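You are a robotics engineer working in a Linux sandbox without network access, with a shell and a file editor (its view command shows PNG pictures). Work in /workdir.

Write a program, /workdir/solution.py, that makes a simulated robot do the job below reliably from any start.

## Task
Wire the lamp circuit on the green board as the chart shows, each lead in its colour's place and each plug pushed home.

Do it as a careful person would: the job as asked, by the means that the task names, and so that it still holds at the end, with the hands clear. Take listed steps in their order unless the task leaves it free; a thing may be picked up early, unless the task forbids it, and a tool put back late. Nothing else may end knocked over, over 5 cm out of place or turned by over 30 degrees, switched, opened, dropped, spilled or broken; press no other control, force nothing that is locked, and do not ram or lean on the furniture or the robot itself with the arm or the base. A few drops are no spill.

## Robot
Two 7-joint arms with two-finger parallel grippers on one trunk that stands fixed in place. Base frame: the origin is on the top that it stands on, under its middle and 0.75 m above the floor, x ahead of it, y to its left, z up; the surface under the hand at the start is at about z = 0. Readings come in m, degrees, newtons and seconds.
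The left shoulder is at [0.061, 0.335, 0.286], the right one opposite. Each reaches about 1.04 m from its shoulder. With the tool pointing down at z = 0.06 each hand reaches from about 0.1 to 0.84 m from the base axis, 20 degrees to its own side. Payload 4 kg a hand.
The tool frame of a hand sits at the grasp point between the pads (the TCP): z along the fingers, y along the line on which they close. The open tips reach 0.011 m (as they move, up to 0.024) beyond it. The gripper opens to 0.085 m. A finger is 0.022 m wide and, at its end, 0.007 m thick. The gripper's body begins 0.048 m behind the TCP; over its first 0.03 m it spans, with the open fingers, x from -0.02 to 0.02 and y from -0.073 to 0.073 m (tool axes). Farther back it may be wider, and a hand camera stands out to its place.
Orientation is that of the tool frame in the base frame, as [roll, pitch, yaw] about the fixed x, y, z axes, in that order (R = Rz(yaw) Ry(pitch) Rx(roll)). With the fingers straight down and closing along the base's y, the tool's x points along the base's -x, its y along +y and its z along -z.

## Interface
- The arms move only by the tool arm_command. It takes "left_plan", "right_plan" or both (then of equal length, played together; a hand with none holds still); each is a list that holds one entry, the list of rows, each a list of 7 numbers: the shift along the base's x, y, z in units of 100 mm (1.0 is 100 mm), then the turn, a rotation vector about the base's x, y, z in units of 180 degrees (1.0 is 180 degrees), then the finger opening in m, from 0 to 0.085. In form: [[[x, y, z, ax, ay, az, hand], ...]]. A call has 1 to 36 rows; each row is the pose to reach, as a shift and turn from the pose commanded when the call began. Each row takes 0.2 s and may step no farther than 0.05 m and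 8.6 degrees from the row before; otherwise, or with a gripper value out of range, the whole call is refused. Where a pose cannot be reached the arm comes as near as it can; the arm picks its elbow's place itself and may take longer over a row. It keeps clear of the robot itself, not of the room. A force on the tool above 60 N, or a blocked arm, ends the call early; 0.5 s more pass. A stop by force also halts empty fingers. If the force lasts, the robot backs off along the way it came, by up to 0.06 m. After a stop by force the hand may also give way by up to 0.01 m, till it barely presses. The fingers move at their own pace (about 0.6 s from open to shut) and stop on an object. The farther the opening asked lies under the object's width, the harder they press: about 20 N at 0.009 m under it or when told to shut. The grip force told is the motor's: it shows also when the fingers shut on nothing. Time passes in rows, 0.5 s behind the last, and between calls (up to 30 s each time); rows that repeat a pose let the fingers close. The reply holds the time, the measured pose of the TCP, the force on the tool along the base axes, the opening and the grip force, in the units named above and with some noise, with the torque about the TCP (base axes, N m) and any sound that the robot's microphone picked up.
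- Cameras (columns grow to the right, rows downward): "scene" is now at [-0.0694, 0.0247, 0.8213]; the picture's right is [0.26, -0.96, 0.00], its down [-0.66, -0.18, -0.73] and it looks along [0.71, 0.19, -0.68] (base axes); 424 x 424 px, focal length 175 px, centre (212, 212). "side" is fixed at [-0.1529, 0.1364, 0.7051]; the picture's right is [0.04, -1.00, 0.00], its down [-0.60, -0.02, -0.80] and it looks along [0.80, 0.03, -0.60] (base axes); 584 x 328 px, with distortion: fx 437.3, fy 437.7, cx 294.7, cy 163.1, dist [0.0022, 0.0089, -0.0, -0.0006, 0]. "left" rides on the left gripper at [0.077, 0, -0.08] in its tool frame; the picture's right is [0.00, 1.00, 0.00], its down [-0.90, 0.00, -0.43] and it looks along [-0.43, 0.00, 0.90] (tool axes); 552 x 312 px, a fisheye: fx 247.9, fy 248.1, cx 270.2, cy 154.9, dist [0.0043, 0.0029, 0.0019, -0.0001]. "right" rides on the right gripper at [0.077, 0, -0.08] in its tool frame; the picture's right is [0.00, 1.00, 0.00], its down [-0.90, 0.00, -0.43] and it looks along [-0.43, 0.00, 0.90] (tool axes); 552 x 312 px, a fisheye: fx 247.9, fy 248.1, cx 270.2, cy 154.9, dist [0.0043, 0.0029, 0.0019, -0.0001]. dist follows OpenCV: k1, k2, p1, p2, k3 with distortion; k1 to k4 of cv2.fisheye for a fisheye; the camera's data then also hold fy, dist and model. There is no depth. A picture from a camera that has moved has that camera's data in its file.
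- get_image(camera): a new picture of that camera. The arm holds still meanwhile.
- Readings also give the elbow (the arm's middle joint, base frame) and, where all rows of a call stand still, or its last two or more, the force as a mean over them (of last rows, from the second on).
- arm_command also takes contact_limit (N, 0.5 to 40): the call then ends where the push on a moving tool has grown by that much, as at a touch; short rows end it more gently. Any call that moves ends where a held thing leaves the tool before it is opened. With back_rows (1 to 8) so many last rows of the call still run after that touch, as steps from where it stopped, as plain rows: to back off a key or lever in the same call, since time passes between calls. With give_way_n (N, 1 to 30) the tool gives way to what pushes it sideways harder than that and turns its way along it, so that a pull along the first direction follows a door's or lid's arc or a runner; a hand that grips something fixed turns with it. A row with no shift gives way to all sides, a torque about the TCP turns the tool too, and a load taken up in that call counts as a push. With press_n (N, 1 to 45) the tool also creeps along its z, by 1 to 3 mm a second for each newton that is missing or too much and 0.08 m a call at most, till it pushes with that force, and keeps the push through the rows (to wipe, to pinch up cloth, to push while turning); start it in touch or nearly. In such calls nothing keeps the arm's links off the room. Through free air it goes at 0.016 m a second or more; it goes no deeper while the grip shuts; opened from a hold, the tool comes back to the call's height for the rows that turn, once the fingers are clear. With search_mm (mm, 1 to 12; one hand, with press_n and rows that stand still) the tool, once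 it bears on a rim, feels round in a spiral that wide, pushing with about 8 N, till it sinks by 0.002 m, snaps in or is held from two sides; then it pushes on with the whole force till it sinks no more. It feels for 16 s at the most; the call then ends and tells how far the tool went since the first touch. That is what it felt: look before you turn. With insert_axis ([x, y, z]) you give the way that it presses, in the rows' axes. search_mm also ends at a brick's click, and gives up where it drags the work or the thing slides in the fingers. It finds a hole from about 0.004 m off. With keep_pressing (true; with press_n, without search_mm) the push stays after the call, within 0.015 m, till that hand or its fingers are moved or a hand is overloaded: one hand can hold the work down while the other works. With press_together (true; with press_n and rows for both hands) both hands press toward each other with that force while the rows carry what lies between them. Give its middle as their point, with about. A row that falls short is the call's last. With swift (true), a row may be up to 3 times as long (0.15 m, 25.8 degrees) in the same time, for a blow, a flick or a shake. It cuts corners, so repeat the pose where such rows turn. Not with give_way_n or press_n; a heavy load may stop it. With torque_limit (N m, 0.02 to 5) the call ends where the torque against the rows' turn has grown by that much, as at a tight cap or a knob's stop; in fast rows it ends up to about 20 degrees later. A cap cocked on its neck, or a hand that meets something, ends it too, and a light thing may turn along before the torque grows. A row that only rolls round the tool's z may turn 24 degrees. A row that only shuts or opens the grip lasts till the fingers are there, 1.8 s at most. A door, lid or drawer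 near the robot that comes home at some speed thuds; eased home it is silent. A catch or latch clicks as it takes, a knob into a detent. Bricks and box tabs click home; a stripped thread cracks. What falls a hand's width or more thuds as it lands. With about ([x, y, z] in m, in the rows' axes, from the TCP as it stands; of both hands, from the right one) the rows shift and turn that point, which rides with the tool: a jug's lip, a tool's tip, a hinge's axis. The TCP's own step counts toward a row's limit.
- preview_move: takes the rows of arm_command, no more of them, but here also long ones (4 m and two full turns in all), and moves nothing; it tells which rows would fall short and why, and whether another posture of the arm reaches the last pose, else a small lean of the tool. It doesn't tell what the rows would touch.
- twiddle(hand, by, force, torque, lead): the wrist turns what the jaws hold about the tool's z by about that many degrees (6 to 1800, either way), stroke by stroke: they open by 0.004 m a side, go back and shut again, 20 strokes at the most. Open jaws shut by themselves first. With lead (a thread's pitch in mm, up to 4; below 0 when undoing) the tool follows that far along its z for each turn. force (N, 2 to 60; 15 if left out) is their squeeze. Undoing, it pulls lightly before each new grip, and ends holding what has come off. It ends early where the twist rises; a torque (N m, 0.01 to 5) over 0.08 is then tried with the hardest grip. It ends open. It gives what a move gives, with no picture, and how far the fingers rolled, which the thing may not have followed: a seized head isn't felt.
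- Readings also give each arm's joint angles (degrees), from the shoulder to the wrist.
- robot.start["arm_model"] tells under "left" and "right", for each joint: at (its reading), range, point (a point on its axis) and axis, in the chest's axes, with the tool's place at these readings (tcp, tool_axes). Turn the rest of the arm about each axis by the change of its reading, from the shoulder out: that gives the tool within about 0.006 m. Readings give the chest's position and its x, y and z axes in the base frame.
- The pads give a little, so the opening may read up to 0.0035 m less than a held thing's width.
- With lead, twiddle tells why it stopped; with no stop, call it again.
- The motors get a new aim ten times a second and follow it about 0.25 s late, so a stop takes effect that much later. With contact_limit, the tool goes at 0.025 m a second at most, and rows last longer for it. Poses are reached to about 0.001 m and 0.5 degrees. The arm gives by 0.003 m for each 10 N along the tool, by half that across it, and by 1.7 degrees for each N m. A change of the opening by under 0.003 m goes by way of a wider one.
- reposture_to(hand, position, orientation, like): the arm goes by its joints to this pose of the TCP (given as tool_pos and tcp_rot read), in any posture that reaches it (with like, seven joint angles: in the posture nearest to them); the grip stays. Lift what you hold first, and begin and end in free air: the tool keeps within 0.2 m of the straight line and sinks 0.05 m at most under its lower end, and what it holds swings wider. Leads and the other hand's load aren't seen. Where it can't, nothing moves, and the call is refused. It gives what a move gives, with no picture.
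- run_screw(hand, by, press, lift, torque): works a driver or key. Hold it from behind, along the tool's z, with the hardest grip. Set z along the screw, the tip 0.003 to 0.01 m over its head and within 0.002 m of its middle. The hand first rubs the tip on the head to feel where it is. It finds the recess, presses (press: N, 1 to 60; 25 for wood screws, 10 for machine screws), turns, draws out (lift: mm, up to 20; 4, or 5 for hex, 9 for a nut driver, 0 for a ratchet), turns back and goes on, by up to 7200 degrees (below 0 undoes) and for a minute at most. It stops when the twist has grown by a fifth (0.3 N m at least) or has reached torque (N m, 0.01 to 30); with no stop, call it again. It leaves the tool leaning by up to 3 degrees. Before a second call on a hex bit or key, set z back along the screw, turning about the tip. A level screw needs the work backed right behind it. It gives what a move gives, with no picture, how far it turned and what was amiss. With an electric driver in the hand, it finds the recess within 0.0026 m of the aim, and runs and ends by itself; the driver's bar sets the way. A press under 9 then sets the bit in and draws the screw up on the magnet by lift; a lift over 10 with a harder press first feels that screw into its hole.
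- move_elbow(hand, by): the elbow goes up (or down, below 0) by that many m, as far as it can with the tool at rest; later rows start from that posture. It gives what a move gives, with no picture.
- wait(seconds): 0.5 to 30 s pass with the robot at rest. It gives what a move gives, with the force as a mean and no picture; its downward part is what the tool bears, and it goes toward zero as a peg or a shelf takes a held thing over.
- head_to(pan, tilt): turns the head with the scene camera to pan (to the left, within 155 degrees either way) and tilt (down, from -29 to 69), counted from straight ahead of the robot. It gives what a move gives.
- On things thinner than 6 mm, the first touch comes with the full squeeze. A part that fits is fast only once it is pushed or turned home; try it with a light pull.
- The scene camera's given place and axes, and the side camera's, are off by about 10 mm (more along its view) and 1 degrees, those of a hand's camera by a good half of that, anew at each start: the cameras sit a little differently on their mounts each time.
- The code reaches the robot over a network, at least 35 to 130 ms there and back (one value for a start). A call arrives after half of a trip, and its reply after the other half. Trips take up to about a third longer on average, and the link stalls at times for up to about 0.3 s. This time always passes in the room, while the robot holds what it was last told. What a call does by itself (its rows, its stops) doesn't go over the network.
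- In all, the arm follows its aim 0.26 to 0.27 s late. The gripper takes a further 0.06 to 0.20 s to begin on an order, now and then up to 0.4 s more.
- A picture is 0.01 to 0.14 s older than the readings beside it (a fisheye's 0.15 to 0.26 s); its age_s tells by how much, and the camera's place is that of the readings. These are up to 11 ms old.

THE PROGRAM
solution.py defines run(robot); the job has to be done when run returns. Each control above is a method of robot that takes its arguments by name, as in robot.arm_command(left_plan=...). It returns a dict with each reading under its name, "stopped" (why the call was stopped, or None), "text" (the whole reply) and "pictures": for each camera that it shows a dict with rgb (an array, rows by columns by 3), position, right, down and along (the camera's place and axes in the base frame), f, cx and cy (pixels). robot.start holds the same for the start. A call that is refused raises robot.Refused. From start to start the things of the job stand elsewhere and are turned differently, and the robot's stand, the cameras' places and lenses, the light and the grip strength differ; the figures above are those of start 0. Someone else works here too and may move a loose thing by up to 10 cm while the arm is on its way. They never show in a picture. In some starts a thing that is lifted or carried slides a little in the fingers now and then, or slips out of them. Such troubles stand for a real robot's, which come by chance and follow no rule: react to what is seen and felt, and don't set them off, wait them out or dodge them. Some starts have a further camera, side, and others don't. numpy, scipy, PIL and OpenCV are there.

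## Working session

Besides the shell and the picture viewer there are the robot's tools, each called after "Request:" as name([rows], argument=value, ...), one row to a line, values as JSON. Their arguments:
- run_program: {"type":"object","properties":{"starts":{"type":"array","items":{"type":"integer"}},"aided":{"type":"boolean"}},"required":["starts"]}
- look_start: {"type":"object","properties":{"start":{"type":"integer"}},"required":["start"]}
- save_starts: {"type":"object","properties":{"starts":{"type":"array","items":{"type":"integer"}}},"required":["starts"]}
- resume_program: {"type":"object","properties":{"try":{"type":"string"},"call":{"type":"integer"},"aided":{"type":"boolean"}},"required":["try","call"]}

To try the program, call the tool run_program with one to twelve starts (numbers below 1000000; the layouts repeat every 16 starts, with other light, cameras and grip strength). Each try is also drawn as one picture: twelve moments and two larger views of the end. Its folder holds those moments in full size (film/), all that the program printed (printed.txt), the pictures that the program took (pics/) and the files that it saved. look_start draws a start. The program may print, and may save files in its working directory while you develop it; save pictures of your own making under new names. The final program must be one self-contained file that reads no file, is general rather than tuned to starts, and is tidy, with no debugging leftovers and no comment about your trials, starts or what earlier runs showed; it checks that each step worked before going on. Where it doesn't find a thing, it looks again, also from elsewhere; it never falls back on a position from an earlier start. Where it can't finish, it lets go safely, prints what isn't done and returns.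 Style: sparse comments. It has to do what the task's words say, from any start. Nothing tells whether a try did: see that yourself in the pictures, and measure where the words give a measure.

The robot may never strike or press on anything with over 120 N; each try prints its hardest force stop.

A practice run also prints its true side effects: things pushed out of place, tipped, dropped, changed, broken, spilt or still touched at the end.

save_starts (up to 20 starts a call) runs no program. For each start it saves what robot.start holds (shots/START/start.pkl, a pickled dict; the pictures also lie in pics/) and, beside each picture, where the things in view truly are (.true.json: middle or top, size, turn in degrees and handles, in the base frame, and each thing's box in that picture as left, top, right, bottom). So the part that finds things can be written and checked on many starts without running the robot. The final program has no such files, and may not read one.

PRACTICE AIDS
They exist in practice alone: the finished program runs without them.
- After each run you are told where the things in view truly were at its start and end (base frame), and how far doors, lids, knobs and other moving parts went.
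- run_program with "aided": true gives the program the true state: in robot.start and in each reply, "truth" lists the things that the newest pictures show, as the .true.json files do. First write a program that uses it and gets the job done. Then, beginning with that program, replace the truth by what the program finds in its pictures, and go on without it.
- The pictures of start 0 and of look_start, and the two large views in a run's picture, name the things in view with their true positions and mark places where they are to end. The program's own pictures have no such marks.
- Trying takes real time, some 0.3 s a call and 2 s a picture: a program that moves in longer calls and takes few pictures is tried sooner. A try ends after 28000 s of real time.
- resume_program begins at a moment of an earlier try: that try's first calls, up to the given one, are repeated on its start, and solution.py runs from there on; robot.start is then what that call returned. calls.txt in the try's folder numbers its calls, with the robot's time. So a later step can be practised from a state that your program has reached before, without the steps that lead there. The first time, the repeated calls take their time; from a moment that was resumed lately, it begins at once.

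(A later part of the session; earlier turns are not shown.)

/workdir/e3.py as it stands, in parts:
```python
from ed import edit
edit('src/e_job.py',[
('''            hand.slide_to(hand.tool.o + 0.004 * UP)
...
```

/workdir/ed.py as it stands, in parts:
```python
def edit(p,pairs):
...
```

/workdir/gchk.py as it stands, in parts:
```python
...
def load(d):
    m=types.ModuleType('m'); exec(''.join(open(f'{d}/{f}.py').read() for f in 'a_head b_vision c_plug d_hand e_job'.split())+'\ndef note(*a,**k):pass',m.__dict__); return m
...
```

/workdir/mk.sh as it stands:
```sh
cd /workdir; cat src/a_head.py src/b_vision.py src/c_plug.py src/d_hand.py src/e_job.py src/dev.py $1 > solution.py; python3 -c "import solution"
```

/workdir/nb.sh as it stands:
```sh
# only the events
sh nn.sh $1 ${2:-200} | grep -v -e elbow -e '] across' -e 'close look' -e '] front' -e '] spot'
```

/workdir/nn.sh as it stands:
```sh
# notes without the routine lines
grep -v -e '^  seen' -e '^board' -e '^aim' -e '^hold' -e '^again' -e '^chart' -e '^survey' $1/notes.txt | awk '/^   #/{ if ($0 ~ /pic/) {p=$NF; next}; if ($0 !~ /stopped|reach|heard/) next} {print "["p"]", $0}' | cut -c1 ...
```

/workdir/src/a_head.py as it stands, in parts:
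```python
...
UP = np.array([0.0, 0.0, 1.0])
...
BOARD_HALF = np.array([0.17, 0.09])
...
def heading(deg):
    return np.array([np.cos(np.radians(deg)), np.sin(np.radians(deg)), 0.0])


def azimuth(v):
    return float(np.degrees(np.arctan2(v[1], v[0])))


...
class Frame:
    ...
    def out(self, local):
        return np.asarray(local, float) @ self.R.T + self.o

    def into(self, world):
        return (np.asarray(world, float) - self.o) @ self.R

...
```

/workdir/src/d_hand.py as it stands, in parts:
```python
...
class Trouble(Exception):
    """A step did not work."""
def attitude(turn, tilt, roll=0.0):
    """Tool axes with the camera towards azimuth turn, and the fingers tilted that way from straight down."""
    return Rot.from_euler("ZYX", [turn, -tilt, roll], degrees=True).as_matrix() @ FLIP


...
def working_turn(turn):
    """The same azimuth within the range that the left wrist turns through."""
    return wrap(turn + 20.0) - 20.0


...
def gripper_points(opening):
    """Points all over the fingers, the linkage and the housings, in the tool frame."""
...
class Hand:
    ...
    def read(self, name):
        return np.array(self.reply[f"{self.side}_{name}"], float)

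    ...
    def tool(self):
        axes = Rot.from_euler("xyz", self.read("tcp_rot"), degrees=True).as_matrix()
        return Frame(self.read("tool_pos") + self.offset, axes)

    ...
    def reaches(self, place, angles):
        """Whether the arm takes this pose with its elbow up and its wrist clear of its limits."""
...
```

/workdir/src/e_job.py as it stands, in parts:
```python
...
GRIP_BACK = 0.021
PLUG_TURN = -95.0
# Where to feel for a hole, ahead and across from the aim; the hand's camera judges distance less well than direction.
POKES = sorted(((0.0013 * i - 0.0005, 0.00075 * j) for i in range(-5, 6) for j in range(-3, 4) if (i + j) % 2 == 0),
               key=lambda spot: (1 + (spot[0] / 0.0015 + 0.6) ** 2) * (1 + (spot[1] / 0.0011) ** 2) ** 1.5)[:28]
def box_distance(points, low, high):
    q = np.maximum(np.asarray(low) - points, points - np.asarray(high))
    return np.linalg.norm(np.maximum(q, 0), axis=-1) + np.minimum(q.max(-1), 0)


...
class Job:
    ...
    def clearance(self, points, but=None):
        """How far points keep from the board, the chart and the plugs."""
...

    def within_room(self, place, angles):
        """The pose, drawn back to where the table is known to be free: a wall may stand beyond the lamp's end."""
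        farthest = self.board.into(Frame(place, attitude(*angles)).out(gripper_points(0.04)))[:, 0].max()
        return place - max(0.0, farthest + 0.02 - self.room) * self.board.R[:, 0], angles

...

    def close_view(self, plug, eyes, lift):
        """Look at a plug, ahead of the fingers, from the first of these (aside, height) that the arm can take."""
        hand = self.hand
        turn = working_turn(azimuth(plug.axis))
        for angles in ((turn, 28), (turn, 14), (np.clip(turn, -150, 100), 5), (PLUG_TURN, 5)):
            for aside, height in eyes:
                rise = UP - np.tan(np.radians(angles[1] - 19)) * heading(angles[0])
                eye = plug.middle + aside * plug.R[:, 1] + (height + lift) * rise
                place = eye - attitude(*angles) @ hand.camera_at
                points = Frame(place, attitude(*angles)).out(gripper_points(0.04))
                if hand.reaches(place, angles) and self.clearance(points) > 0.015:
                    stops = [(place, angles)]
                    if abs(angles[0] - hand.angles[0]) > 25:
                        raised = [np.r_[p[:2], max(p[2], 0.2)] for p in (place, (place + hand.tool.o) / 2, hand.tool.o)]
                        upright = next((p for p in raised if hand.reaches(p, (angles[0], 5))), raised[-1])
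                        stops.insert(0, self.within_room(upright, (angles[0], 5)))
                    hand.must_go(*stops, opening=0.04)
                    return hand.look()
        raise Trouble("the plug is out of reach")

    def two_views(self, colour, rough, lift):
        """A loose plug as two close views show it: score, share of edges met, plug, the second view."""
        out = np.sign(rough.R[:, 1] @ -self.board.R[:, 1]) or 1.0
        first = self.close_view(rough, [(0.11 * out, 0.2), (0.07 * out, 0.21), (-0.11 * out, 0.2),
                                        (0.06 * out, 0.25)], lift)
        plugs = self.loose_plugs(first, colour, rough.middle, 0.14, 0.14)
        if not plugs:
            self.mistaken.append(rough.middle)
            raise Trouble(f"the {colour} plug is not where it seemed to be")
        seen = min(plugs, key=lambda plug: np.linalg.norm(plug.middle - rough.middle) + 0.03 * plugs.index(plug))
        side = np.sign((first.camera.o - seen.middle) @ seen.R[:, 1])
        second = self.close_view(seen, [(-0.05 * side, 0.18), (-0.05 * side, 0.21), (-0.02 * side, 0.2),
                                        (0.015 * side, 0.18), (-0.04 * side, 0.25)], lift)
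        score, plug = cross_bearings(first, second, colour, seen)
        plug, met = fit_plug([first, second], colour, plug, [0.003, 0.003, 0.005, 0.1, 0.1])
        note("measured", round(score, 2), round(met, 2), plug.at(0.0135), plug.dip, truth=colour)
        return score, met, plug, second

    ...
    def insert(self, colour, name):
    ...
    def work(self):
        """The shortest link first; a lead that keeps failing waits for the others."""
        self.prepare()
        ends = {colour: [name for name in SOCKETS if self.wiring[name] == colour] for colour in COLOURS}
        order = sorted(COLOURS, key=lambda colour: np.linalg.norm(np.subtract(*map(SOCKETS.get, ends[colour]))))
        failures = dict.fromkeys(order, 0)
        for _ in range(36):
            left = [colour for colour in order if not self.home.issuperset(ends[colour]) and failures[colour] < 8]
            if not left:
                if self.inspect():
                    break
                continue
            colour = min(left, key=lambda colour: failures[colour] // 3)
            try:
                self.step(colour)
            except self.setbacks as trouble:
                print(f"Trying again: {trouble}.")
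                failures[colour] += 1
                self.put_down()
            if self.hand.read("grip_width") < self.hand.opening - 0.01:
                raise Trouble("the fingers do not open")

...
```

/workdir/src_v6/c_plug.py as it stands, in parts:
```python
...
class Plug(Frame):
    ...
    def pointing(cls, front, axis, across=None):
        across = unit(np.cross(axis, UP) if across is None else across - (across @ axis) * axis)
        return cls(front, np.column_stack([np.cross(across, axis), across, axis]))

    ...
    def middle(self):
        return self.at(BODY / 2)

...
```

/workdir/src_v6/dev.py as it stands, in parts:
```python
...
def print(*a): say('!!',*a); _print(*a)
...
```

View /workdir/v.png

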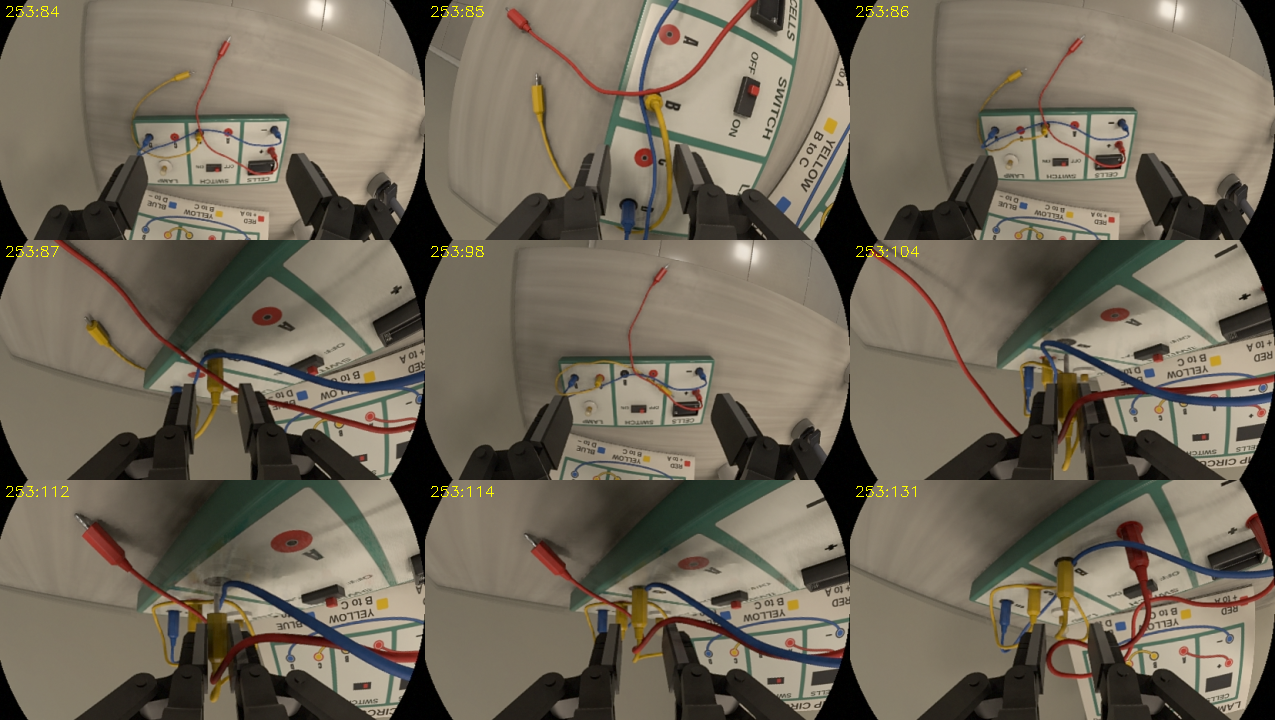

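```bash
cd /workdir && cat > cvz.py <<'E'
import glob,re,pickle,numpy as np,sys
sys.path.insert(0,'.')
import importlib.util
src=''.join(open(f'src/{n}.py').read() for n in ('a_head','b_vision','c_plug','d_hand','e_job'))
G={}; exec(src,G)
Frame,gp,box=G['Frame'],G['gripper_points'],G['box_distance']
rows=[]
for d in sorted(glob.glob('runs/0[3-5]*')):
    try: t=open(d+'/notes.txt').read().split('\n'); L=pickle.load(open(d+'/log.pkl','rb'))
    except Exception: continue
    drop=any('== drop' in l for l in t)
    state=0
    for i,l in enumerate(t):
        if l.startswith('== take'): state=1; k=0
        elif l.startswith(('grasp','shift','!!','== ')): state=0
        elif state and ' pic left' in l:
            idx=int(l.split()[-1]); n,cam,r,sn=L[idx]; k+=1
            if not sn or sn.get('tool') is None: continue
            P=Frame(*sn['board']).into(Frame(*sn['tool']).out(gp(0.04)))
            F=np.linalg.norm(r.get('left_mean force',r['left_wrist_force']))
            gap=box(P,[-0.17,-0.09,-1],[0.17,0.09,0.07]).min()
            rows.append((gap,F,d[5:],idx,k,len(sn['filled']),drop,P[:,2].min()))
N=[r for r in rows if not r[6] and r[5]]; D=[r for r in rows if r[6] and r[5]]
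for name,R in (('normal',N),('drop',D)):
    g=np.array([r[0] for r in R]); print(name,len(R),[(x,int((g<x).sum())) for x in (-0.01,0,0.01,0.02,0.03,0.05)])
    for r in sorted(R,key=lambda r:-r[1])[:10]: print('  F',np.round(r[:2],3),r[2:6])
for r in sorted(N)[:25]: print('  g',np.round(r[:2],3),r[2:6],round(r[7],3))
E
python3 cvz.py
```

```text
normal 505 [(-0.01, 96), (0, 113), (0.01, 145), (0.02, 171), (0.03, 193), (0.05, 238)]
  F [1.000e-03 1.364e+00] ('041_start249', 24, 1, 1)
  F [0.002 1.265] ('041_start249', 82, 1, 4)
  F [0.086 1.221] ('031_start168', 56, 1, 5)
  F [0.069 0.985] ('036_start185', 36, 1, 3)
  F [-0.008  0.964] ('038_start209', 16, 2, 1)
  F [-0.01  0.86] ('031_start161', 16, 2, 1)
  F [0.072 0.836] ('037_start187', 19, 1, 4)
  F [0.017 0.806] ('031_start172', 39, 2, 4)
  F [0.112 0.783] ('036_start185', 55, 1, 5)
  F [0.098 0.773] ('031_start167', 38, 1, 4)
drop 516 [(-0.01, 110), (0, 150), (0.01, 204), (0.02, 237), (0.03, 261), (0.05, 309)]
  F [-1.4000e-02  1.5043e+01] ('051_start248', 73, 2, 5)
  F [-0.017  9.622] ('043_start248', 55, 2, 3)
  F [-0.014  8.931] ('053_start249', 161, 2, 5)
  F [-0.048  4.139] ('053_start250', 56, 2, 3)
  F [0.014 2.013] ('043_start248', 78, 2, 5)
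  F [-0.017  1.724] ('043_start240', 51, 2, 3)
  F [0.087 1.285] ('051_start248', 65, 1, 5)
  F [-0.011  1.285] ('053_start249', 25, 1, 1)
  F [0.054 1.269] ('053_start252', 53, 1, 3)
  F [-0.002  0.97 ] ('051_start247', 16, 2, 1)
  g [-0.043  0.313] ('031_start171', 59, 2, 4) 0.02
  g [-0.043  0.526] ('031_start174', 20, 2, 1) 0.02
  g [-0.042  0.544] ('038_start222', 18, 2, 1) 0.021
  g [-0.041  0.286] ('038_start218', 58, 2, 5) 0.022
  g [-0.041  0.312] ('036_start186', 56, 2, 5) 0.021
  g [-0.04  0.33] ('031_start170', 52, 2, 5) 0.02
  g [-0.039  0.292] ('031_start160', 49, 2, 5) 0.021
  g [-0.039  0.142] ('038_start208', 55, 2, 5) 0.021
  g [-0.038  0.397] ('049_start240', 49, 2, 4) 0.021
  g [-0.037  0.437] ('036_start182', 53, 2, 5) 0.022
  g [-0.037  0.503] ('036_start187', 44, 2, 3) 0.021
  g [-0.036  0.241] ('037_start187', 3, 2, 3) 0.021
  g [-0.036  0.328] ('050_start240', 39, 2, 3) 0.021
  g [-0.036  0.344] ('037_start187', 7, 2, 3) 0.02
  g [-0.035  0.32 ] ('036_start187', 40, 2, 3) 0.022
  g [-0.035  0.157] ('036_start187', 48, 2, 3) 0.02
  g [-0.035  0.279] ('050_start240', 57, 2, 5) 0.02
  g [-0.035  0.318] ('042_start191', 53, 2, 5) 0.021
  g [-0.035  0.292] ('036_start179', 55, 2, 5) 0.021
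  g [-0.034  0.395] ('037_start187', 11, 2, 3) 0.02
  g [-0.033  0.409] ('037_start187', 31, 2, 5) 0.021
  g [-0.032  0.492] ('036_start184', 55, 2, 5) 0.021
  g [-0.032  0.355] ('042_start243', 52, 2, 5) 0.02
  g [-0.031  0.197] ('041_start243', 53, 2, 5) 0.021
  g [-0.031  0.568] ('036_start188', 53, 2, 5) 0.021
```

```bash
cd /workdir && sh nb.sh runs/053_start249 200 | grep -v "poke\|contact_limit': 3.5" | awk '/== take yellow/{c++} c>=5' | head -130
```

```text
[85] == take yellow [-0.176 -0.206 -0.026] to C 
[87] measured 1.0 1.0 [0.5968 0.2141 0.0075] -2.4073 [([0.608, 0.459, 0.045], 0), ([0.597, 0.213, 0.006], 90)]
[87] grasp (0.0, array([0.6068, 0.2304, 0.0249]), (-121.26636938018459, 50.0), 0.03) False 
[87]    #330 712.2 move l  [0.5946, 0.259, 0.0803] [-121   39    0] F [-0.5, 0.8, 0.9] w 0.0302 0.1 q [-13  62 -10  59 -21  84 134] e 0.4807  {'left hand out of reach, approached as far as the arm can
[96]    #360 796.8 arm_ l {'contact_limit': 15} [0.6424, 0.4894, 0.0667] [-65 -41   0] F [-3.37, -1.65, 16.44] w 0.0127 34.2 q [13 70 31 51  8 80 66] e 0.4328  {'heard': 'snap'}
[96] pressed [-3.37 -1.65 16.44] snap 
[97] stands C 0.75 0.93 [0.2 0.2 4.4] [([0.608, 0.459, 0.045], 0), ([0.634, 0.507, 0.048], 1)]
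[97] == push C 
[98] stands C 0.74 0.96 [0.1 0.1 4.6] [([0.608, 0.459, 0.045], 0), ([0.634, 0.507, 0.048], 1)]
[98] neck width 0.0069 
[98] pressed [-1.3  -2.19 17.99]  
[98] corner 0.0315 
[99] stands C 0.73 0.91 [0.2 0.1 3.6] [([0.608, 0.459, 0.045], 0), ([0.634, 0.507, 0.047], 2)]
[99] unplug C [-0.18   -0.2    -0.0256] 
[100] stands C 0.82 0.98 [0.5 0.2 3.2] [([0.608, 0.459, 0.045], 0), ([0.634, 0.507, 0.047], 2)]
[100]    #380 834.8 arm_ l {'contact_limit': 14} [0.6399, 0.4905, 0.093] [-65 -40   0] F [-0.16, -0.19, -0.26] w 0.0127 39.5 q [13 67 32 52  8 81 68] e 0.4477  {'heard': 'pop'}
[101] !! Trying again: the plug did not go home in socket C.
[101]    #383 850.4 move l  [0.5916, 0.2299, 0.0645] [-94  50   0] F [-0.1, 0.5, -0.9] w 0.0127 39.3 q [-20  60 -10  80 -42  66 134] e 0.4998  {'left hand out of reach, approached as far as the arm ca
[102] == take yellow [-0.154 -0.189 -0.026] to C 
[104] measured 1.0 1.0 [0.5954 0.2398 0.0072] -1.3367 [([0.608, 0.46, 0.045], 0), ([0.596, 0.239, 0.006], 90)]
[104] grasp (1.0, array([0.588 , 0.2526, 0.0266]), (-60.124621493987945, 40.0), 0.03) False 
[109]    #409 904.4 arm_ l {'contact_limit': 3} [0.6924, 0.5117, 0.1354] [-65 -50   0] F [-0.5, 0.1, 0.3] w 0.0126 34.6 q [  3  85  40   2   8 113  75] e 0.3184  {'left hand out of reach, approached a
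[113]    #423 954.3 arm_ l {'contact_limit': 15} [0.6425, 0.4885, 0.064] [-64 -50   0] F [-0.7, 0.6, 0.3] w 0.0126 34.4 q [16 77 39 43  7 87 65] e 0.3782 stopped in row 17 (left hand): the force on th
[113] pressed [-0.7  0.6  0.3]  
[113]    #425 957.5 arm_ l {'contact_limit': 2.5} [0.642, 0.4886, 0.0649] [-64 -50   0] F [1.7, 0.6, -0.6] w 0.0126 34.7 q [16 77 39 44  7 87 65] e 0.3799 stopped in row 5 (left hand): the force on th
[113] pin is in True 
[113] == push C 
[114] stands C 0.57 0.78 [-0.  -0.1  3.4] [([0.608, 0.459, 0.045], 0), ([0.633, 0.507, 0.049], 1)]
[114] neck width 0.0077 
[114] pressed [-3.56 -1.03 19.19]  
[114] pressed [-3.57 -0.88 19.42]  
[114] corner 0.0319 
[114] unplug C [-0.18   -0.2    -0.0256] 
[115] stands C 0.64 0.87 [-0.1 -0.1  2.9] [([0.608, 0.459, 0.045], 0), ([0.633, 0.507, 0.048], 1)]
[116] !! Trying again: the plug did not go home in socket C.
[117] == take yellow [-0.144 -0.187 -0.026] to C 
[119] measured 0.99 0.84 [0.6009 0.2483 0.0069] 1.1323 [([0.608, 0.46, 0.045], 0), ([0.602, 0.248, 0.007], 90)]
[119] grasp (1.0, array([0.5931, 0.2608, 0.0266]), (-57.89648018337397, 40.0), 0.03) False 
[119]    #461 1041.5 move l  [0.5932, 0.2611, 0.0453] [-58  40   0] F [0.3, 0.2, -0.1] w 0.0305 0.1 q [-14  48  -1 108 -79  38 142] e 0.5695  {'left hand out of reach, approached as far as the arm can
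[124]    #474 1068.5 arm_ l {'contact_limit': 3} [0.693, 0.5113, 0.1338] [-65 -50   0] F [0.5, 0.2, 0.8] w 0.0135 39.6 q [  4  85  51   2  -3 113  75] e 0.3194  {'left hand out of reach, approached as
[132] pressed [-4.28 -2.33 16.05]  
[132]    #512 1150.1 arm_ l {'contact_limit': 2.5} [0.6413, 0.4885, 0.0631] [-65 -50   0] F [-0.4, 1.3, 0.9] w 0.0133 39.1 q [18 77 45 46  1 85 68] e 0.3724 stopped in row 6 (left hand): the force on 
[132] pin is in True 
[132] == push C 
[133] stands C 0.76 0.91 [-0.2 -0.1  3.3] [([0.608, 0.459, 0.045], 0), ([0.633, 0.507, 0.048], 1)]
[133] neck width 0.0065 
[133]    #521 1165.7 arm_ l {'contact_limit': 20} [0.6377, 0.5005, 0.0932] [-65 -43   0] F [-1.1, 0.0, 3.2] w 0.0065 39.4 q [16 70 42 51  1 81 72] e 0.4254 stopped in row 13 (left hand): the force on 
[133] pressed [-1.1  0.   3.2] snap 
[133] corner 0.0357 
[133] unplug C [-0.18   -0.2    -0.0256] 
[134] stands C 0.75 0.8 [0.2 0.1 5.1] [([0.608, 0.459, 0.045], 0), ([0.634, 0.507, 0.049], 0)]
[134]    #530 1181.6 arm_ l {'contact_limit': 14} [0.6421, 0.4912, 0.0932] [-65 -40   0] F [0.05, 0.19, 0.06] w 0.0131 33.8 q [15 69 40 51  1 81 72] e 0.4328  {'heard': 'pop'}
[135] !! Trying again: the plug did not go home in socket C.
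[136] == take red [ 0.053 -0.21  -0.026] to A 
[138] measured 0.98 0.99 [0.741  0.3874 0.0073] -0.7962 [([0.47, 0.365, 0.045], 0), ([0.742, 0.387, 0.006], 90)]
[138] grasp (0.0, array([0.7333, 0.4049, 0.0249]), (-66.04202410022225, 50.0), 0.03) False 
[140] == drop at 0.7112 
[140]    #553 1240.0 arm_ l  [0.5919, 0.348, 0.1425] [-95 -15   0] F [0.2, -0.6, 0.8] w 0.0197 0.0 q [21 40 25 85 -2 57 94] e 0.6015  {'heard': 'thud'}
[140] !! Trying again: the red plug slipped out.
[141] == relay red + 
[141] unplug + [-0.24   -0.2    -0.0256] 
[142] stands + 0.77 1.0 [-0.3  0.   1.3] [([0.47, 0.365, 0.045], 0), ([0.626, 0.382, 0.011], 68)]
[142]    #566 1269.8 arm_ l {'contact_limit': 14} [0.4662, 0.3477, 0.0909] [-105  -40    0] F [-0.24, 0.17, 0.14] w 0.0134 33.5 q [ 50  43  35 118  31  35  56] e 0.5915  {'heard': 'pop'}
[143] hoisted True [-0.02 -0.19  0.06] 
[144] lane -0.17 
[147]    #581 1345.9 arm_ l {'contact_limit': 15} [0.5692, 0.396, 0.066] [-94 -40   0] F [-2.53, -2.63, 16.57] w 0.0134 32.2 q [36 54 35 94 17 44 69] e 0.5263 stopped in row 17 (left hand): the force 
[147] pressed [-2.53 -2.63 16.57] snap 
[148] stands A 0.75 1.0 [ 0.2 -0.   1.3] [([0.57, 0.413, 0.045], 1), ([0.569, 0.268, 0.007], 90)]
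[149] == take red [-0.151 -0.15  -0.026] to + 
[151] measured 1.0 1.0 [0.5693 0.2678 0.0071] -2.0068 [([0.57, 0.413, 0.045], 1), ([0.569, 0.268, 0.007], 90)]
[151] grasp (np.float64(3.727251041385862), array([0.5828, 0.2736, 0.0266]), (-152.884055912318, 40.0), 0.023) False 
[157]    #618 1411.2 arm_ l {'contact_limit': 15} [0.4653, 0.3467, 0.0623] [-105  -51    0] F [-0.5, 0.4, 0.1] w 0.0129 33.6 q [ 58  56  39 116  32  35  46] e 0.522 stopped in row 15 (left hand): the 
[157] pressed [-0.5  0.4  0.1] snap 
[158] stands + 0.83 1.0 [-0.5  0.2  1.4] [([0.57, 0.413, 0.045], 1), ([0.47, 0.366, 0.045], 1)]
[159] == take yellow [-0.139 -0.116 -0.026] to C 
[161] measured 0.92 0.83 [0.5472 0.2975 0.0077] 19.2409 [([0.6, 0.458, 0.045], 1), ([0.546, 0.3, 0.014], 61)]
[161] grasp (np.float64(6.248350152197924), array([0.5486, 0.3057, 0.0347]), (-48.9978356134456, 20.759059723515016), 0.026) False 
[170]    #658 1515.3 arm_ l {'contact_limit': 15} [0.6362, 0.4866, 0.0671] [-65 -49   0] F [-0.2, 0.3, 1.2] w 0.0131 32.7 q [ -3  74 -24  45  61  99  44] e 0.4038 stopped in row 15 (left hand): the fo
[170] pressed [-0.2  0.3  1.2]  
[170]    #660 1518.0 arm_ l {'contact_limit': 2.5} [0.6362, 0.4866, 0.0671] [-65 -49   0] F [0.1, 0.9, -0.4] w 0.0131 32.0 q [ -3  74 -24  45  61  99  44] e 0.4038 stopped in row 3 (left hand): the fo
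[170] pin is in True 
[170] == push C 
[171] stands C 0.68 0.87 [0.  0.  6.9] [([0.6, 0.457, 0.045], 0), ([0.628, 0.503, 0.051], 1)]
[171] neck width 0.0063 
[171]    #669 1535.0 arm_ l {'contact_limit': 20} [0.633, 0.4961, 0.0889] [-60 -43   0] F [-3.23, -2.26, 19.43] w 0.0063 38.8 q [ -7  70 -25  45  56  99  44] e 0.427 stopped in row 19 (left hand): the
[171] pressed [-3.23 -2.26 19.43] snap 
[171] corner 0.0312 
[172] stands C 0.66 0.89 [0.2 0.1 1.2] [([0.6, 0.457, 0.045], 0), ([0.628, 0.504, 0.045], 1)]
[172]    #675 1544.8 move l  [0.6466, 0.4724, 0.1805] [-59 -15   0] F [0.5, 0.1, 0.3] w 0.0257 0.1 q [-9 51 -6 53 18 84 61] e 0.5499  {'left hand out of reach, approached as far as the arm can': 'row 
[173] stands D 0.06 0.24 [ 0.   0.  -0.1] [([0.498, 0.335, 0.046], 1), ([0.665, 0.546, 0.045], 1)]
[173] stands B 0.56 0.96 [-0.1  0.  -0.1] [([0.6, 0.457, 0.045], 0), ([0.628, 0.504, 0.045], 1)]
[173] stands + 0.26 0.76 [-0.1 -0.   8.4] [([0.561, 0.412, 0.045], 0), ([0.459, 0.369, 0.045], 0)]
[173] stands - 0.84 0.96 [-0.   0.1  0.8] [([0.498, 0.335, 0.046], 1), ([0.665, 0.546, 0.045], 1)]
[173] stands A 0.6 0.95 [-0.1 -0.   0.8] [([0.561, 0.412, 0.045], 0), ([0.459, 0.369, 0.045], 0)]
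[174] stands B 0.81 0.74 [-0.1 -0.1  1.4] [([0.6, 0.457, 0.045], 0), ([0.628, 0.504, 0.045], 1)]
[174] stands D 0.79 0.89 [-0.2 -0.   0.1] [([0.498, 0.335, 0.046], 1), ([0.665, 0.546, 0.045], 1)]
[174] stands + 0.69 0.79 [-0.   0.  -0.8] [([0.561, 0.412, 0.045], 0), ([0.459, 0.369, 0.045], 0)]
[175] stands + 0.7 0.79 [0.1 0.1 1.6] [([0.561, 0.412, 0.045], 0), ([0.459, 0.369, 0.045], 0)]
[176] stands + 0.29 0.84 [0.1 0.  3.4] [([0.561, 0.412, 0.045], 0), ([0.459, 0.369, 0.045], 0)]
[177] stands + 0.45 0.63 [-0.2 -0.2  2.4] [([0.561, 0.412, 0.045], 0), ([0.459, 0.369, 0.045], 0)]
[178] stands + 0.4 0.84 [ 0.  -0.1  0.9] [([0.561, 0.412, 0.045], 0), ([0.459, 0.369, 0.045], 0)]
[178] == push + 
[179] stands + 0.67 1.0 [-0.1  0.1  1.2] [([0.561, 0.412, 0.045], 0), ([0.459, 0.369, 0.045], 0)]
[180] stands - 0.84 0.96 [-0.   0.1  0.7] [([0.498, 0.335, 0.046], 1), ([0.665, 0.546, 0.045], 1)]
[180] stands B 0.57 0.96 [-0.1 -0.  -0. ] [([0.6, 0.457, 0.045], 0), ([0.628, 0.504, 0.045], 1)]
[180] stands D 0.03 0.09 [ 0.1 -0.  -0.6] [([0.498, 0.335, 0.046], 1), ([0.665, 0.546, 0.045], 1)]
[180] stands A 0.59 0.92 [-0.1 -0.   1.2] [([0.561, 0.412, 0.045], 0), ([0.459, 0.369, 0.045], 0)]
[181] stands B 0.79 0.76 [-0.1 -0.   1.6] [([0.6, 0.457, 0.045], 0), ([0.628, 0.504, 0.045], 1)]
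[181] stands D 0.79 0.85 [-0.2 -0.   0.5] [([0.498, 0.335, 0.046], 1), ([0.665, 0.546, 0.045], 1)]
[182] stands B 0.82 0.87 [0.  0.1 5.4] [([0.6, 0.457, 0.045], 0), ([0.628, 0.504, 0.045], 1)]
[183] stands B 0.67 0.93 [ 0.1 -0.   1.5] [([0.6, 0.457, 0.045], 0), ([0.628, 0.504, 0.045], 1)]
[183] !! All six plugs are home.
```

```bash
cd /workdir && cp -r src src_v7 && python3 - <<'E'
from ed import edit
edit('src/e_job.py',[
('''                if hand.reaches(place, angles) and self.clearance(points) > 0.015:
                    stops''','''                if hand.reaches(place, angles) and self.clearance(points) > 0.015 and not self.in_wires(points):
                    stops'''),
('''    def within_room(self, place, angles):''','''    def in_wires(self, points):
        """Whether points reach in where the wires of seated plugs stand over the board."""
        gaps = box_distance(self.board.into(points), [*-BOARD_HALF, -1], [*BOARD_HALF, WIRE_HEIGHT])
        return bool(self.filled) and gaps.min() < 0

    def within_room(self, place, angles):'''),
('''PLUG_TURN = -95.0
''','''PLUG_TURN = -95.0
WIRE_HEIGHT = 0.08
'''),
('failures[colour] < 8]','failures[colour] < 12]'),
('failures[colour] // 3)','failures[colour] // 6)'),
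])
E
cat > cvo.py <<'E'
import glob,re,pickle,numpy as np,sys,collections
def load(dirn):
    G={'note':lambda *a,**k:None}; exec(''.join(open(f'{dirn}/{n}.py').read() for n in ('a_head','b_vision','c_plug','d_hand','e_job')),G); return G
start=pickle.load(open('shots/100/start.pkl','rb'))
class R:
    class Refused(Exception): pass
R.start=start
def views(G,sn,mid,az):
    job=G['Job'](R); Frame=G['Frame']; job.board=Frame(*sn['board']); job.chart=Frame(*sn['chart']); job.filled=sn['filled']; job.room=sn['room']
    h=job.hand; h.seats=[np.array([0.077,0,-0.08])]
    ax=G['heading'](az+job.board.yaw); plug=G['Plug'].pointing(job.board.out(mid)+G['BODY']/2*ax,ax)
    out=[]
    def must_go(*stops,**k):
        p,a=stops[-1]; eye=p+G['attitude'](*a)@h.camera_at; out.append((round(float((eye-plug.middle)@plug.R[:,1]),3),round(float(eye[2]-plug.middle[2]),3),round(float(a[1])))); h.eye=eye
    h.must_go=must_go
    class V: pass
    def look():
        v=V(); v.camera=Frame(h.eye,np.eye(3)); return v
    h.look=look; job.loose_plugs=lambda *a:[plug]
    G['cross_bearings']=lambda a,b,c,p:(1,p); G['fit_plug']=lambda v,c,p,*a:(p,1)
    try: job.two_views('red',plug,0.0)
    except G['Trouble']: out.append('FAIL')
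    return out
A,B=load('src_v7'),load('src'); C=collections.Counter(); n=0
for d in sorted(glob.glob('runs/0[3-5]*')):
    try: t=open(d+'/notes.txt').read().split('\n'); L=pickle.load(open(d+'/log.pkl','rb'))
    except Exception: continue
    drop=any('== drop' in l for l in t); seen=[]
    for l in t:
        if ' pic left' in l: idx=int(l.split()[-1]); seen=[]
        m=re.match(r'  seen (\w+) \S+ \[([^\]]*)\] (\S+)',l)
        if m: seen.append((m.group(1),m.group(2).split(),float(m.group(3))))
        m=re.match(r'== take (\w+) \[([^\]]*)\]',l)
        if m:
            s=[x for x in seen if x[0]==m.group(1) and x[1]==m.group(2).split()]
            sn=L[idx][3]
            if not s or not sn['filled']: continue
            mid=np.array(s[0][1],float); a,b=views(A,sn,mid,s[0][2]),views(B,sn,mid,s[0][2]); n+=1
            if a!=b:
                f=lambda v:tuple(x if x=='FAIL' else (abs(x[0]),x[1],x[2]) for x in v)
                C[(drop,f(a),f(b))]+=1
                if 'FAIL' in b and 'FAIL' not in a: print('fail',d,idx,mid,s[0][2],drop)
print(n)
for k,v in sorted(C.items(),key=lambda kv:(kv[0][0],-kv[1])): print(v,k)
E
python3 cvo.py
```

```text
fail runs/036_start178 15 [ 0.197 -0.189 -0.026] 24.0 False
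fail runs/043_start242 62 [ 0.134 -0.118 -0.026] -151.0 True
fail runs/043_start242 92 [ 0.119 -0.135 -0.026] -116.0 True
fail runs/053_start249 24 [ 0.118 -0.141 -0.026] -146.0 True
fail runs/053_start253 29 [ 0.056 -0.168 -0.026] -174.0 True
fail runs/053_start253 84 [ 0.056 -0.175 -0.026] -164.0 True
501
48 (False, ((0.11, 0.2, 28), (0.05, 0.18, 28)), ((0.11, 0.2, 28), (0.04, 0.25, 28)))
27 (False, ((0.11, 0.2, 28), (0.05, 0.18, 28)), ((0.11, 0.2, 28), (0.02, 0.2, 28)))
16 (False, ((0.11, 0.2, 28), (0.05, 0.18, 28)), ((0.11, 0.2, 28), (0.05, 0.21, 28)))
12 (False, ((0.11, 0.2, 28), (0.05, 0.18, 28)), ((0.11, 0.2, 28), (0.015, 0.18, 28)))
2 (False, ((0.11, 0.2, 28), (0.05, 0.21, 28)), ((0.11, 0.2, 28), (0.04, 0.25, 28)))
2 (False, ((0.11, 0.2, 28), (0.02, 0.2, 28)), ((0.11, 0.2, 28), (0.04, 0.25, 28)))
2 (False, ((0.11, 0.2, 28), (0.05, 0.18, 28)), ((0.11, 0.2, 14), (0.05, 0.18, 28)))
2 (False, ((0.11, 0.2, 28), (0.015, 0.18, 28)), ((0.11, 0.2, 14), (0.02, 0.2, 14)))
2 (False, ((0.11, 0.2, 28), (0.05, 0.18, 28)), ((0.07, 0.21, 28), (0.05, 0.21, 28)))
1 (False, ((0.11, 0.2, 28), (0.05, 0.21, 28)), ((0.11, 0.2, 28), (0.015, 0.18, 28)))
1 (False, ((0.11, 0.2, 28), (0.05, 0.18, 28)), ('FAIL',))
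1 (False, ((0.11, 0.2, 28), (0.05, 0.21, 28)), ((0.11, 0.2, 28), (0.02, 0.2, 28)))
1 (False, ((0.11, 0.2, 28), (0.02, 0.2, 28)), ((0.11, 0.2, 28), (0.015, 0.18, 28)))
1 (False, ((0.11, 0.2, 28), (0.015, 0.18, 14)), ((0.11, 0.2, 14), (0.05, 0.21, 5)))
1 (False, ((0.11, 0.2, 28), (0.02, 0.2, 5)), ((0.11, 0.2, 14), (0.02, 0.2, 5)))
1 (False, ((0.11, 0.2, 28), (0.015, 0.18, 14)), ((0.11, 0.2, 14), (0.02, 0.2, 5)))
1 (False, ((0.11, 0.2, 28), (0.076, 0.18, 5)), ((0.11, 0.2, 28), (0.049, 0.2, 5)))
1 (False, ((0.11, 0.2, 28), (0.05, 0.18, 28)), ((0.06, 0.25, 28), (0.015, 0.18, 28)))
1 (False, ((0.07, 0.21, 28), (0.05, 0.18, 28)), ((0.06, 0.25, 28), (0.05, 0.18, 28)))
1 (False, ((0.07, 0.21, 28), (0.05, 0.21, 28)), ((0.07, 0.21, 28), (0.04, 0.25, 28)))
1 (False, ((0.06, 0.25, 28), (0.015, 0.18, 14)), ((0.06, 0.25, 28), (0.04, 0.25, 14)))
31 (True, ((0.11, 0.2, 28), (0.05, 0.18, 28)), ((0.11, 0.2, 28), (0.04, 0.25, 28)))
18 (True, ((0.11, 0.2, 28), (0.05, 0.18, 28)), ((0.11, 0.2, 28), (0.05, 0.21, 28)))
13 (True, ((0.11, 0.2, 28), (0.05, 0.18, 28)), ((0.11, 0.2, 28), (0.02, 0.2, 28)))
7 (True, ((0.11, 0.2, 28), (0.05, 0.18, 28)), ((0.11, 0.2, 28), (0.015, 0.18, 28)))
6 (True, ((0.11, 0.2, 28), (0.05, 0.18, 28)), ((0.07, 0.21, 28), (0.05, 0.21, 28)))
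6 (True, ((0.11, 0.2, 28), (0.05, 0.21, 28)), ((0.11, 0.2, 28), (0.04, 0.25, 28)))
5 (True, ((0.11, 0.2, 14), (0.04, 0.25, 5)), ((0.06, 0.25, 5), (0.04, 0.25, 5)))
4 (True, ((0.11, 0.2, 28), (0.02, 0.2, 28)), ((0.11, 0.2, 28), (0.04, 0.25, 28)))
3 (True, ((0.11, 0.2, 28), (0.05, 0.18, 28)), ((0.06, 0.25, 28), (0.04, 0.25, 28)))
3 (True, ((0.07, 0.21, 28), (0.05, 0.18, 28)), ((0.07, 0.21, 28), (0.05, 0.21, 28)))
3 (True, ((0.11, 0.2, 28), (0.02, 0.2, 28)), ((0.07, 0.21, 28), (0.04, 0.25, 28)))
3 (True, ((0.11, 0.2, 28), (0.05, 0.18, 28)), ((0.06, 0.25, 28), (0.05, 0.21, 28)))
2 (True, ((0.11, 0.2, 28), (0.015, 0.18, 28)), ((0.11, 0.2, 28), (0.02, 0.2, 14)))
2 (True, ((0.11, 0.2, 28), (0.015, 0.18, 14)), ((0.11, 0.2, 28), (0.007, 0.21, 5)))
2 (True, ((0.11, 0.2, 14), (0.015, 0.18, 5)), ('FAIL',))
2 (True, ((0.11, 0.2, 28), (0.02, 0.2, 14)), ((0.07, 0.21, 28), (0.02, 0.2, 14)))
2 (True, ((0.11, 0.2, 28), (0.05, 0.21, 28)), ((0.06, 0.25, 28), (0.04, 0.25, 28)))
2 (True, ((0.11, 0.2, 28), (0.05, 0.21, 28)), ((0.06, 0.25, 28), (0.05, 0.21, 28)))
2 (True, ((0.11, 0.2, 28), (0.05, 0.21, 28)), ((0.11, 0.2, 28), (0.02, 0.2, 28)))
2 (True, ((0.11, 0.2, 14), (0.015, 0.18, 14)), ('FAIL',))
1 (True, ((0.07, 0.21, 28), (0.05, 0.21, 28)), ((0.06, 0.25, 28), (0.04, 0.25, 28)))
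1 (True, ((0.11, 0.2, 14), (0.04, 0.25, 5)), ((0.06, 0.25, 14), (0.04, 0.25, 5)))
1 (True, ((0.06, 0.25, 28), (0.05, 0.21, 28)), ((0.06, 0.25, 28), (0.04, 0.25, 28)))
1 (True, ((0.11, 0.2, 28), (0.015, 0.18, 28)), ((0.11, 0.2, 14), (0.05, 0.21, 28)))
1 (True, ((0.11, 0.2, 5), (0.02, 0.2, 14)), ('FAIL',))
1 (True, ((0.11, 0.2, 5), (0.05, 0.18, 5)), ((0.11, 0.2, 5), (0.05, 0.21, 5)))
1 (True, ((0.11, 0.2, 14), 'FAIL'), ('FAIL',))
1 (True, ((0.11, 0.2, 14), (0.05, 0.18, 14)), ((0.11, 0.2, 14), (0.05, 0.21, 14)))
1 (True, ((0.07, 0.21, 28), (0.015, 0.18, 28)), ((0.07, 0.21, 28), (0.04, 0.25, 28)))
1 (True, ((0.11, 0.2, 28), (0.015, 0.18, 14)), ((0.06, 0.25, 14), (0.04, 0.25, 14)))
1 (True, ((0.11, 0.2, 28), (0.04, 0.25, 14)), ((0.07, 0.21, 28), (0.04, 0.25, 14)))
1 (True, ((0.11, 0.2, 28), (0.015, 0.18, 14)), ((0.07, 0.21, 28), (0.04, 0.25, 14)))
1 (True, ((0.11, 0.2, 28), (0.015, 0.18, 28)), ((0.07, 0.21, 28), (0.04, 0.25, 14)))
1 (True, ((0.11, 0.2, 28), (0.015, 0.18, 28)), ((0.07, 0.21, 28), (0.05, 0.21, 14)))
1 (True, ((0.11, 0.2, 28), (0.015, 0.18, 28)), ((0.07, 0.21, 28), (0.04, 0.25, 28)))
1 (True, ((0.11, 0.2, 28), (0.05, 0.21, 28)), ((0.11, 0.2, 28), (0.015, 0.18, 28)))
1 (True, ((0.11, 0.2, 14), (0.05, 0.21, 28)), ((0.11, 0.2, 14), (0.015, 0.18, 28)))
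1 (True, ((0.11, 0.2, 28), (0.031, 0.18, 5)), ((0.11, 0.2, 28), (0.034, 0.18, 5)))
1 (True, ((0.07, 0.21, 28), (0.02, 0.2, 28)), ((0.06, 0.25, 28), (0.04, 0.25, 28)))
1 (True, ((0.07, 0.21, 28), (0.05, 0.18, 28)), ((0.06, 0.25, 28), (0.04, 0.25, 28)))
1 (True, ((0.11, 0.2, 28), (0.05, 0.18, 14)), ((0.07, 0.21, 14), (0.015, 0.18, 14)))
1 (True, ((0.11, 0.2, 28), (0.02, 0.2, 5)), ((0.06, 0.25, 28), (0.02, 0.2, 5)))
1 (True, ((0.11, 0.2, 28), (0.05, 0.18, 28)), ((0.07, 0.21, 14), (0.04, 0.25, 28)))
1 (True, ((0.07, 0.21, 14), (0.02, 0.2, 28)), ((0.07, 0.21, 14), (0.04, 0.25, 28)))
1 (True, ((0.11, 0.2, 28), (0.05, 0.18, 28)), ((0.11, 0.2, 14), (0.05, 0.18, 28)))
1 (True, ((0.11, 0.2, 28), (0.04, 0.25, 28)), ((0.11, 0.2, 28), (0.04, 0.25, 28)))
1 (True, ((0.11, 0.2, 14), (0.05, 0.21, 14)), ((0.11, 0.2, 14), (0.015, 0.18, 14)))
1 (True, ((0.07, 0.21, 14), (0.05, 0.18, 28)), ((0.06, 0.25, 14), (0.04, 0.25, 28)))
1 (True, ((0.11, 0.2, 28), (0.015, 0.18, 5)), ((0.07, 0.21, 28), (0.015, 0.18, 5)))
1 (True, ((0.11, 0.2, 28), (0.05, 0.18, 28)), ((0.07, 0.21, 14), (0.02, 0.2, 28)))
1 (True, ((0.11, 0.2, 14), (0.038, 0.18, 5)), ((0.11, 0.2, 14), (0.037, 0.21, 5)))
1 (True, ((0.07, 0.21, 28), (0.015, 0.18, 28)), ((0.06, 0.25, 28), (0.04, 0.25, 28)))
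1 (True, ((0.07, 0.21, 28), (0.02, 0.2, 28)), ((0.07, 0.21, 28), (0.04, 0.25, 28)))
```

```bash
cd /workdir && python3 - <<'E'
from ed import edit
edit('src/e_job.py',[
(('    def in_wires(self, points):','    def within_room'),'''    def depth_in_wires(self, points):
        """How far points reach in where the wires of seated plugs stand over the board."""
        gaps = box_distance(self.board.into(points), [*-BOARD_HALF, -1], [*BOARD_HALF, WIRE_HEIGHT])
        return max(0.0, -gaps.min()) if self.filled else 0.0

'''),
(('    def close_view(self, plug, eyes, lift):','    def two_views'),'''    def close_view(self, plug, eyes, lift):
        """Look at a plug, ahead of the fingers, from the first of these (aside, height) that is free and in reach."""
        hand, options = self.hand, []
        turn = working_turn(azimuth(plug.axis))
        for angles in ((turn, 28), (turn, 14), (np.clip(turn, -150, 100), 5), (PLUG_TURN, 5)):
            for aside, height in eyes:
                rise = UP - np.tan(np.radians(angles[1] - 19)) * heading(angles[0])
                eye = plug.middle + aside * plug.R[:, 1] + (height + lift) * rise
                place = eye - attitude(*angles) @ hand.camera_at
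                points = Frame(place, attitude(*angles)).out(gripper_points(0.04))
                if hand.reaches(place, angles) and self.clearance(points) > 0.015:
                    options.append((self.depth_in_wires(points), place, angles))
        if not options:
            raise Trouble("the plug is out of reach")
        _, place, angles = min(options, key=lambda option: option[0])
        stops = [(place, angles)]
        if abs(angles[0] - hand.angles[0]) > 25:
            raised = [np.r_[p[:2], max(p[2], 0.2)] for p in (place, (place + hand.tool.o) / 2, hand.tool.o)]
            upright = next((p for p in raised if hand.reaches(p, (angles[0], 5))), raised[-1])
            stops.insert(0, self.within_room(upright, (angles[0], 5)))
        hand.must_go(*stops, opening=0.04)
        return hand.look()

'''),
])
E
python3 cvo.py | grep -e FAIL -e fail -e "False" | head -40; cat final.py; python3 final.py
```

```text
48 (False, ((0.11, 0.2, 28), (0.05, 0.18, 28)), ((0.11, 0.2, 28), (0.04, 0.25, 28)))
27 (False, ((0.11, 0.2, 28), (0.05, 0.18, 28)), ((0.11, 0.2, 28), (0.02, 0.2, 28)))
16 (False, ((0.11, 0.2, 28), (0.05, 0.18, 28)), ((0.11, 0.2, 28), (0.05, 0.21, 28)))
12 (False, ((0.11, 0.2, 28), (0.05, 0.18, 28)), ((0.11, 0.2, 28), (0.015, 0.18, 28)))
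2 (False, ((0.11, 0.2, 28), (0.05, 0.21, 28)), ((0.11, 0.2, 28), (0.04, 0.25, 28)))
2 (False, ((0.11, 0.2, 28), (0.02, 0.2, 28)), ((0.11, 0.2, 28), (0.04, 0.25, 28)))
2 (False, ((0.11, 0.2, 28), (0.05, 0.18, 28)), ((0.11, 0.2, 14), (0.05, 0.18, 28)))
2 (False, ((0.11, 0.2, 28), (0.015, 0.18, 28)), ((0.11, 0.2, 14), (0.02, 0.2, 14)))
2 (False, ((0.11, 0.2, 28), (0.05, 0.18, 28)), ((0.07, 0.21, 28), (0.05, 0.21, 28)))
1 (False, ((0.11, 0.2, 28), (0.05, 0.21, 28)), ((0.11, 0.2, 28), (0.015, 0.18, 28)))
1 (False, ((0.11, 0.2, 28), (0.05, 0.21, 28)), ((0.11, 0.2, 28), (0.02, 0.2, 28)))
1 (False, ((0.11, 0.2, 28), (0.02, 0.2, 28)), ((0.11, 0.2, 28), (0.015, 0.18, 28)))
1 (False, ((0.11, 0.2, 28), (0.015, 0.18, 14)), ((0.11, 0.2, 14), (0.05, 0.21, 5)))
1 (False, ((0.11, 0.2, 28), (0.02, 0.2, 5)), ((0.11, 0.2, 14), (0.02, 0.2, 5)))
1 (False, ((0.11, 0.2, 28), (0.015, 0.18, 14)), ((0.11, 0.2, 14), (0.02, 0.2, 5)))
1 (False, ((0.11, 0.2, 28), (0.076, 0.18, 5)), ((0.11, 0.2, 28), (0.049, 0.2, 5)))
1 (False, ((0.11, 0.2, 28), (0.05, 0.18, 28)), ((0.06, 0.25, 28), (0.015, 0.18, 28)))
1 (False, ((0.07, 0.21, 28), (0.05, 0.18, 28)), ((0.06, 0.25, 28), (0.05, 0.18, 28)))
1 (False, ((0.07, 0.21, 28), (0.05, 0.21, 28)), ((0.07, 0.21, 28), (0.04, 0.25, 28)))
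1 (False, ((0.06, 0.25, 28), (0.015, 0.18, 14)), ((0.06, 0.25, 28), (0.04, 0.25, 14)))
import re
s=''.join(open('src/'+f).read() for f in ('a_head.py','b_vision.py','c_plug.py','d_hand.py','e_job.py'))
s=re.sub(r'(?m)^ *note\(.*\n','',s).rstrip()+'\n'
open('solution.py','w').write(s); compile(s,'solution.py','exec')
```

```bash
cd /workdir && sh mk.sh "" && echo built
```

```text
built
```

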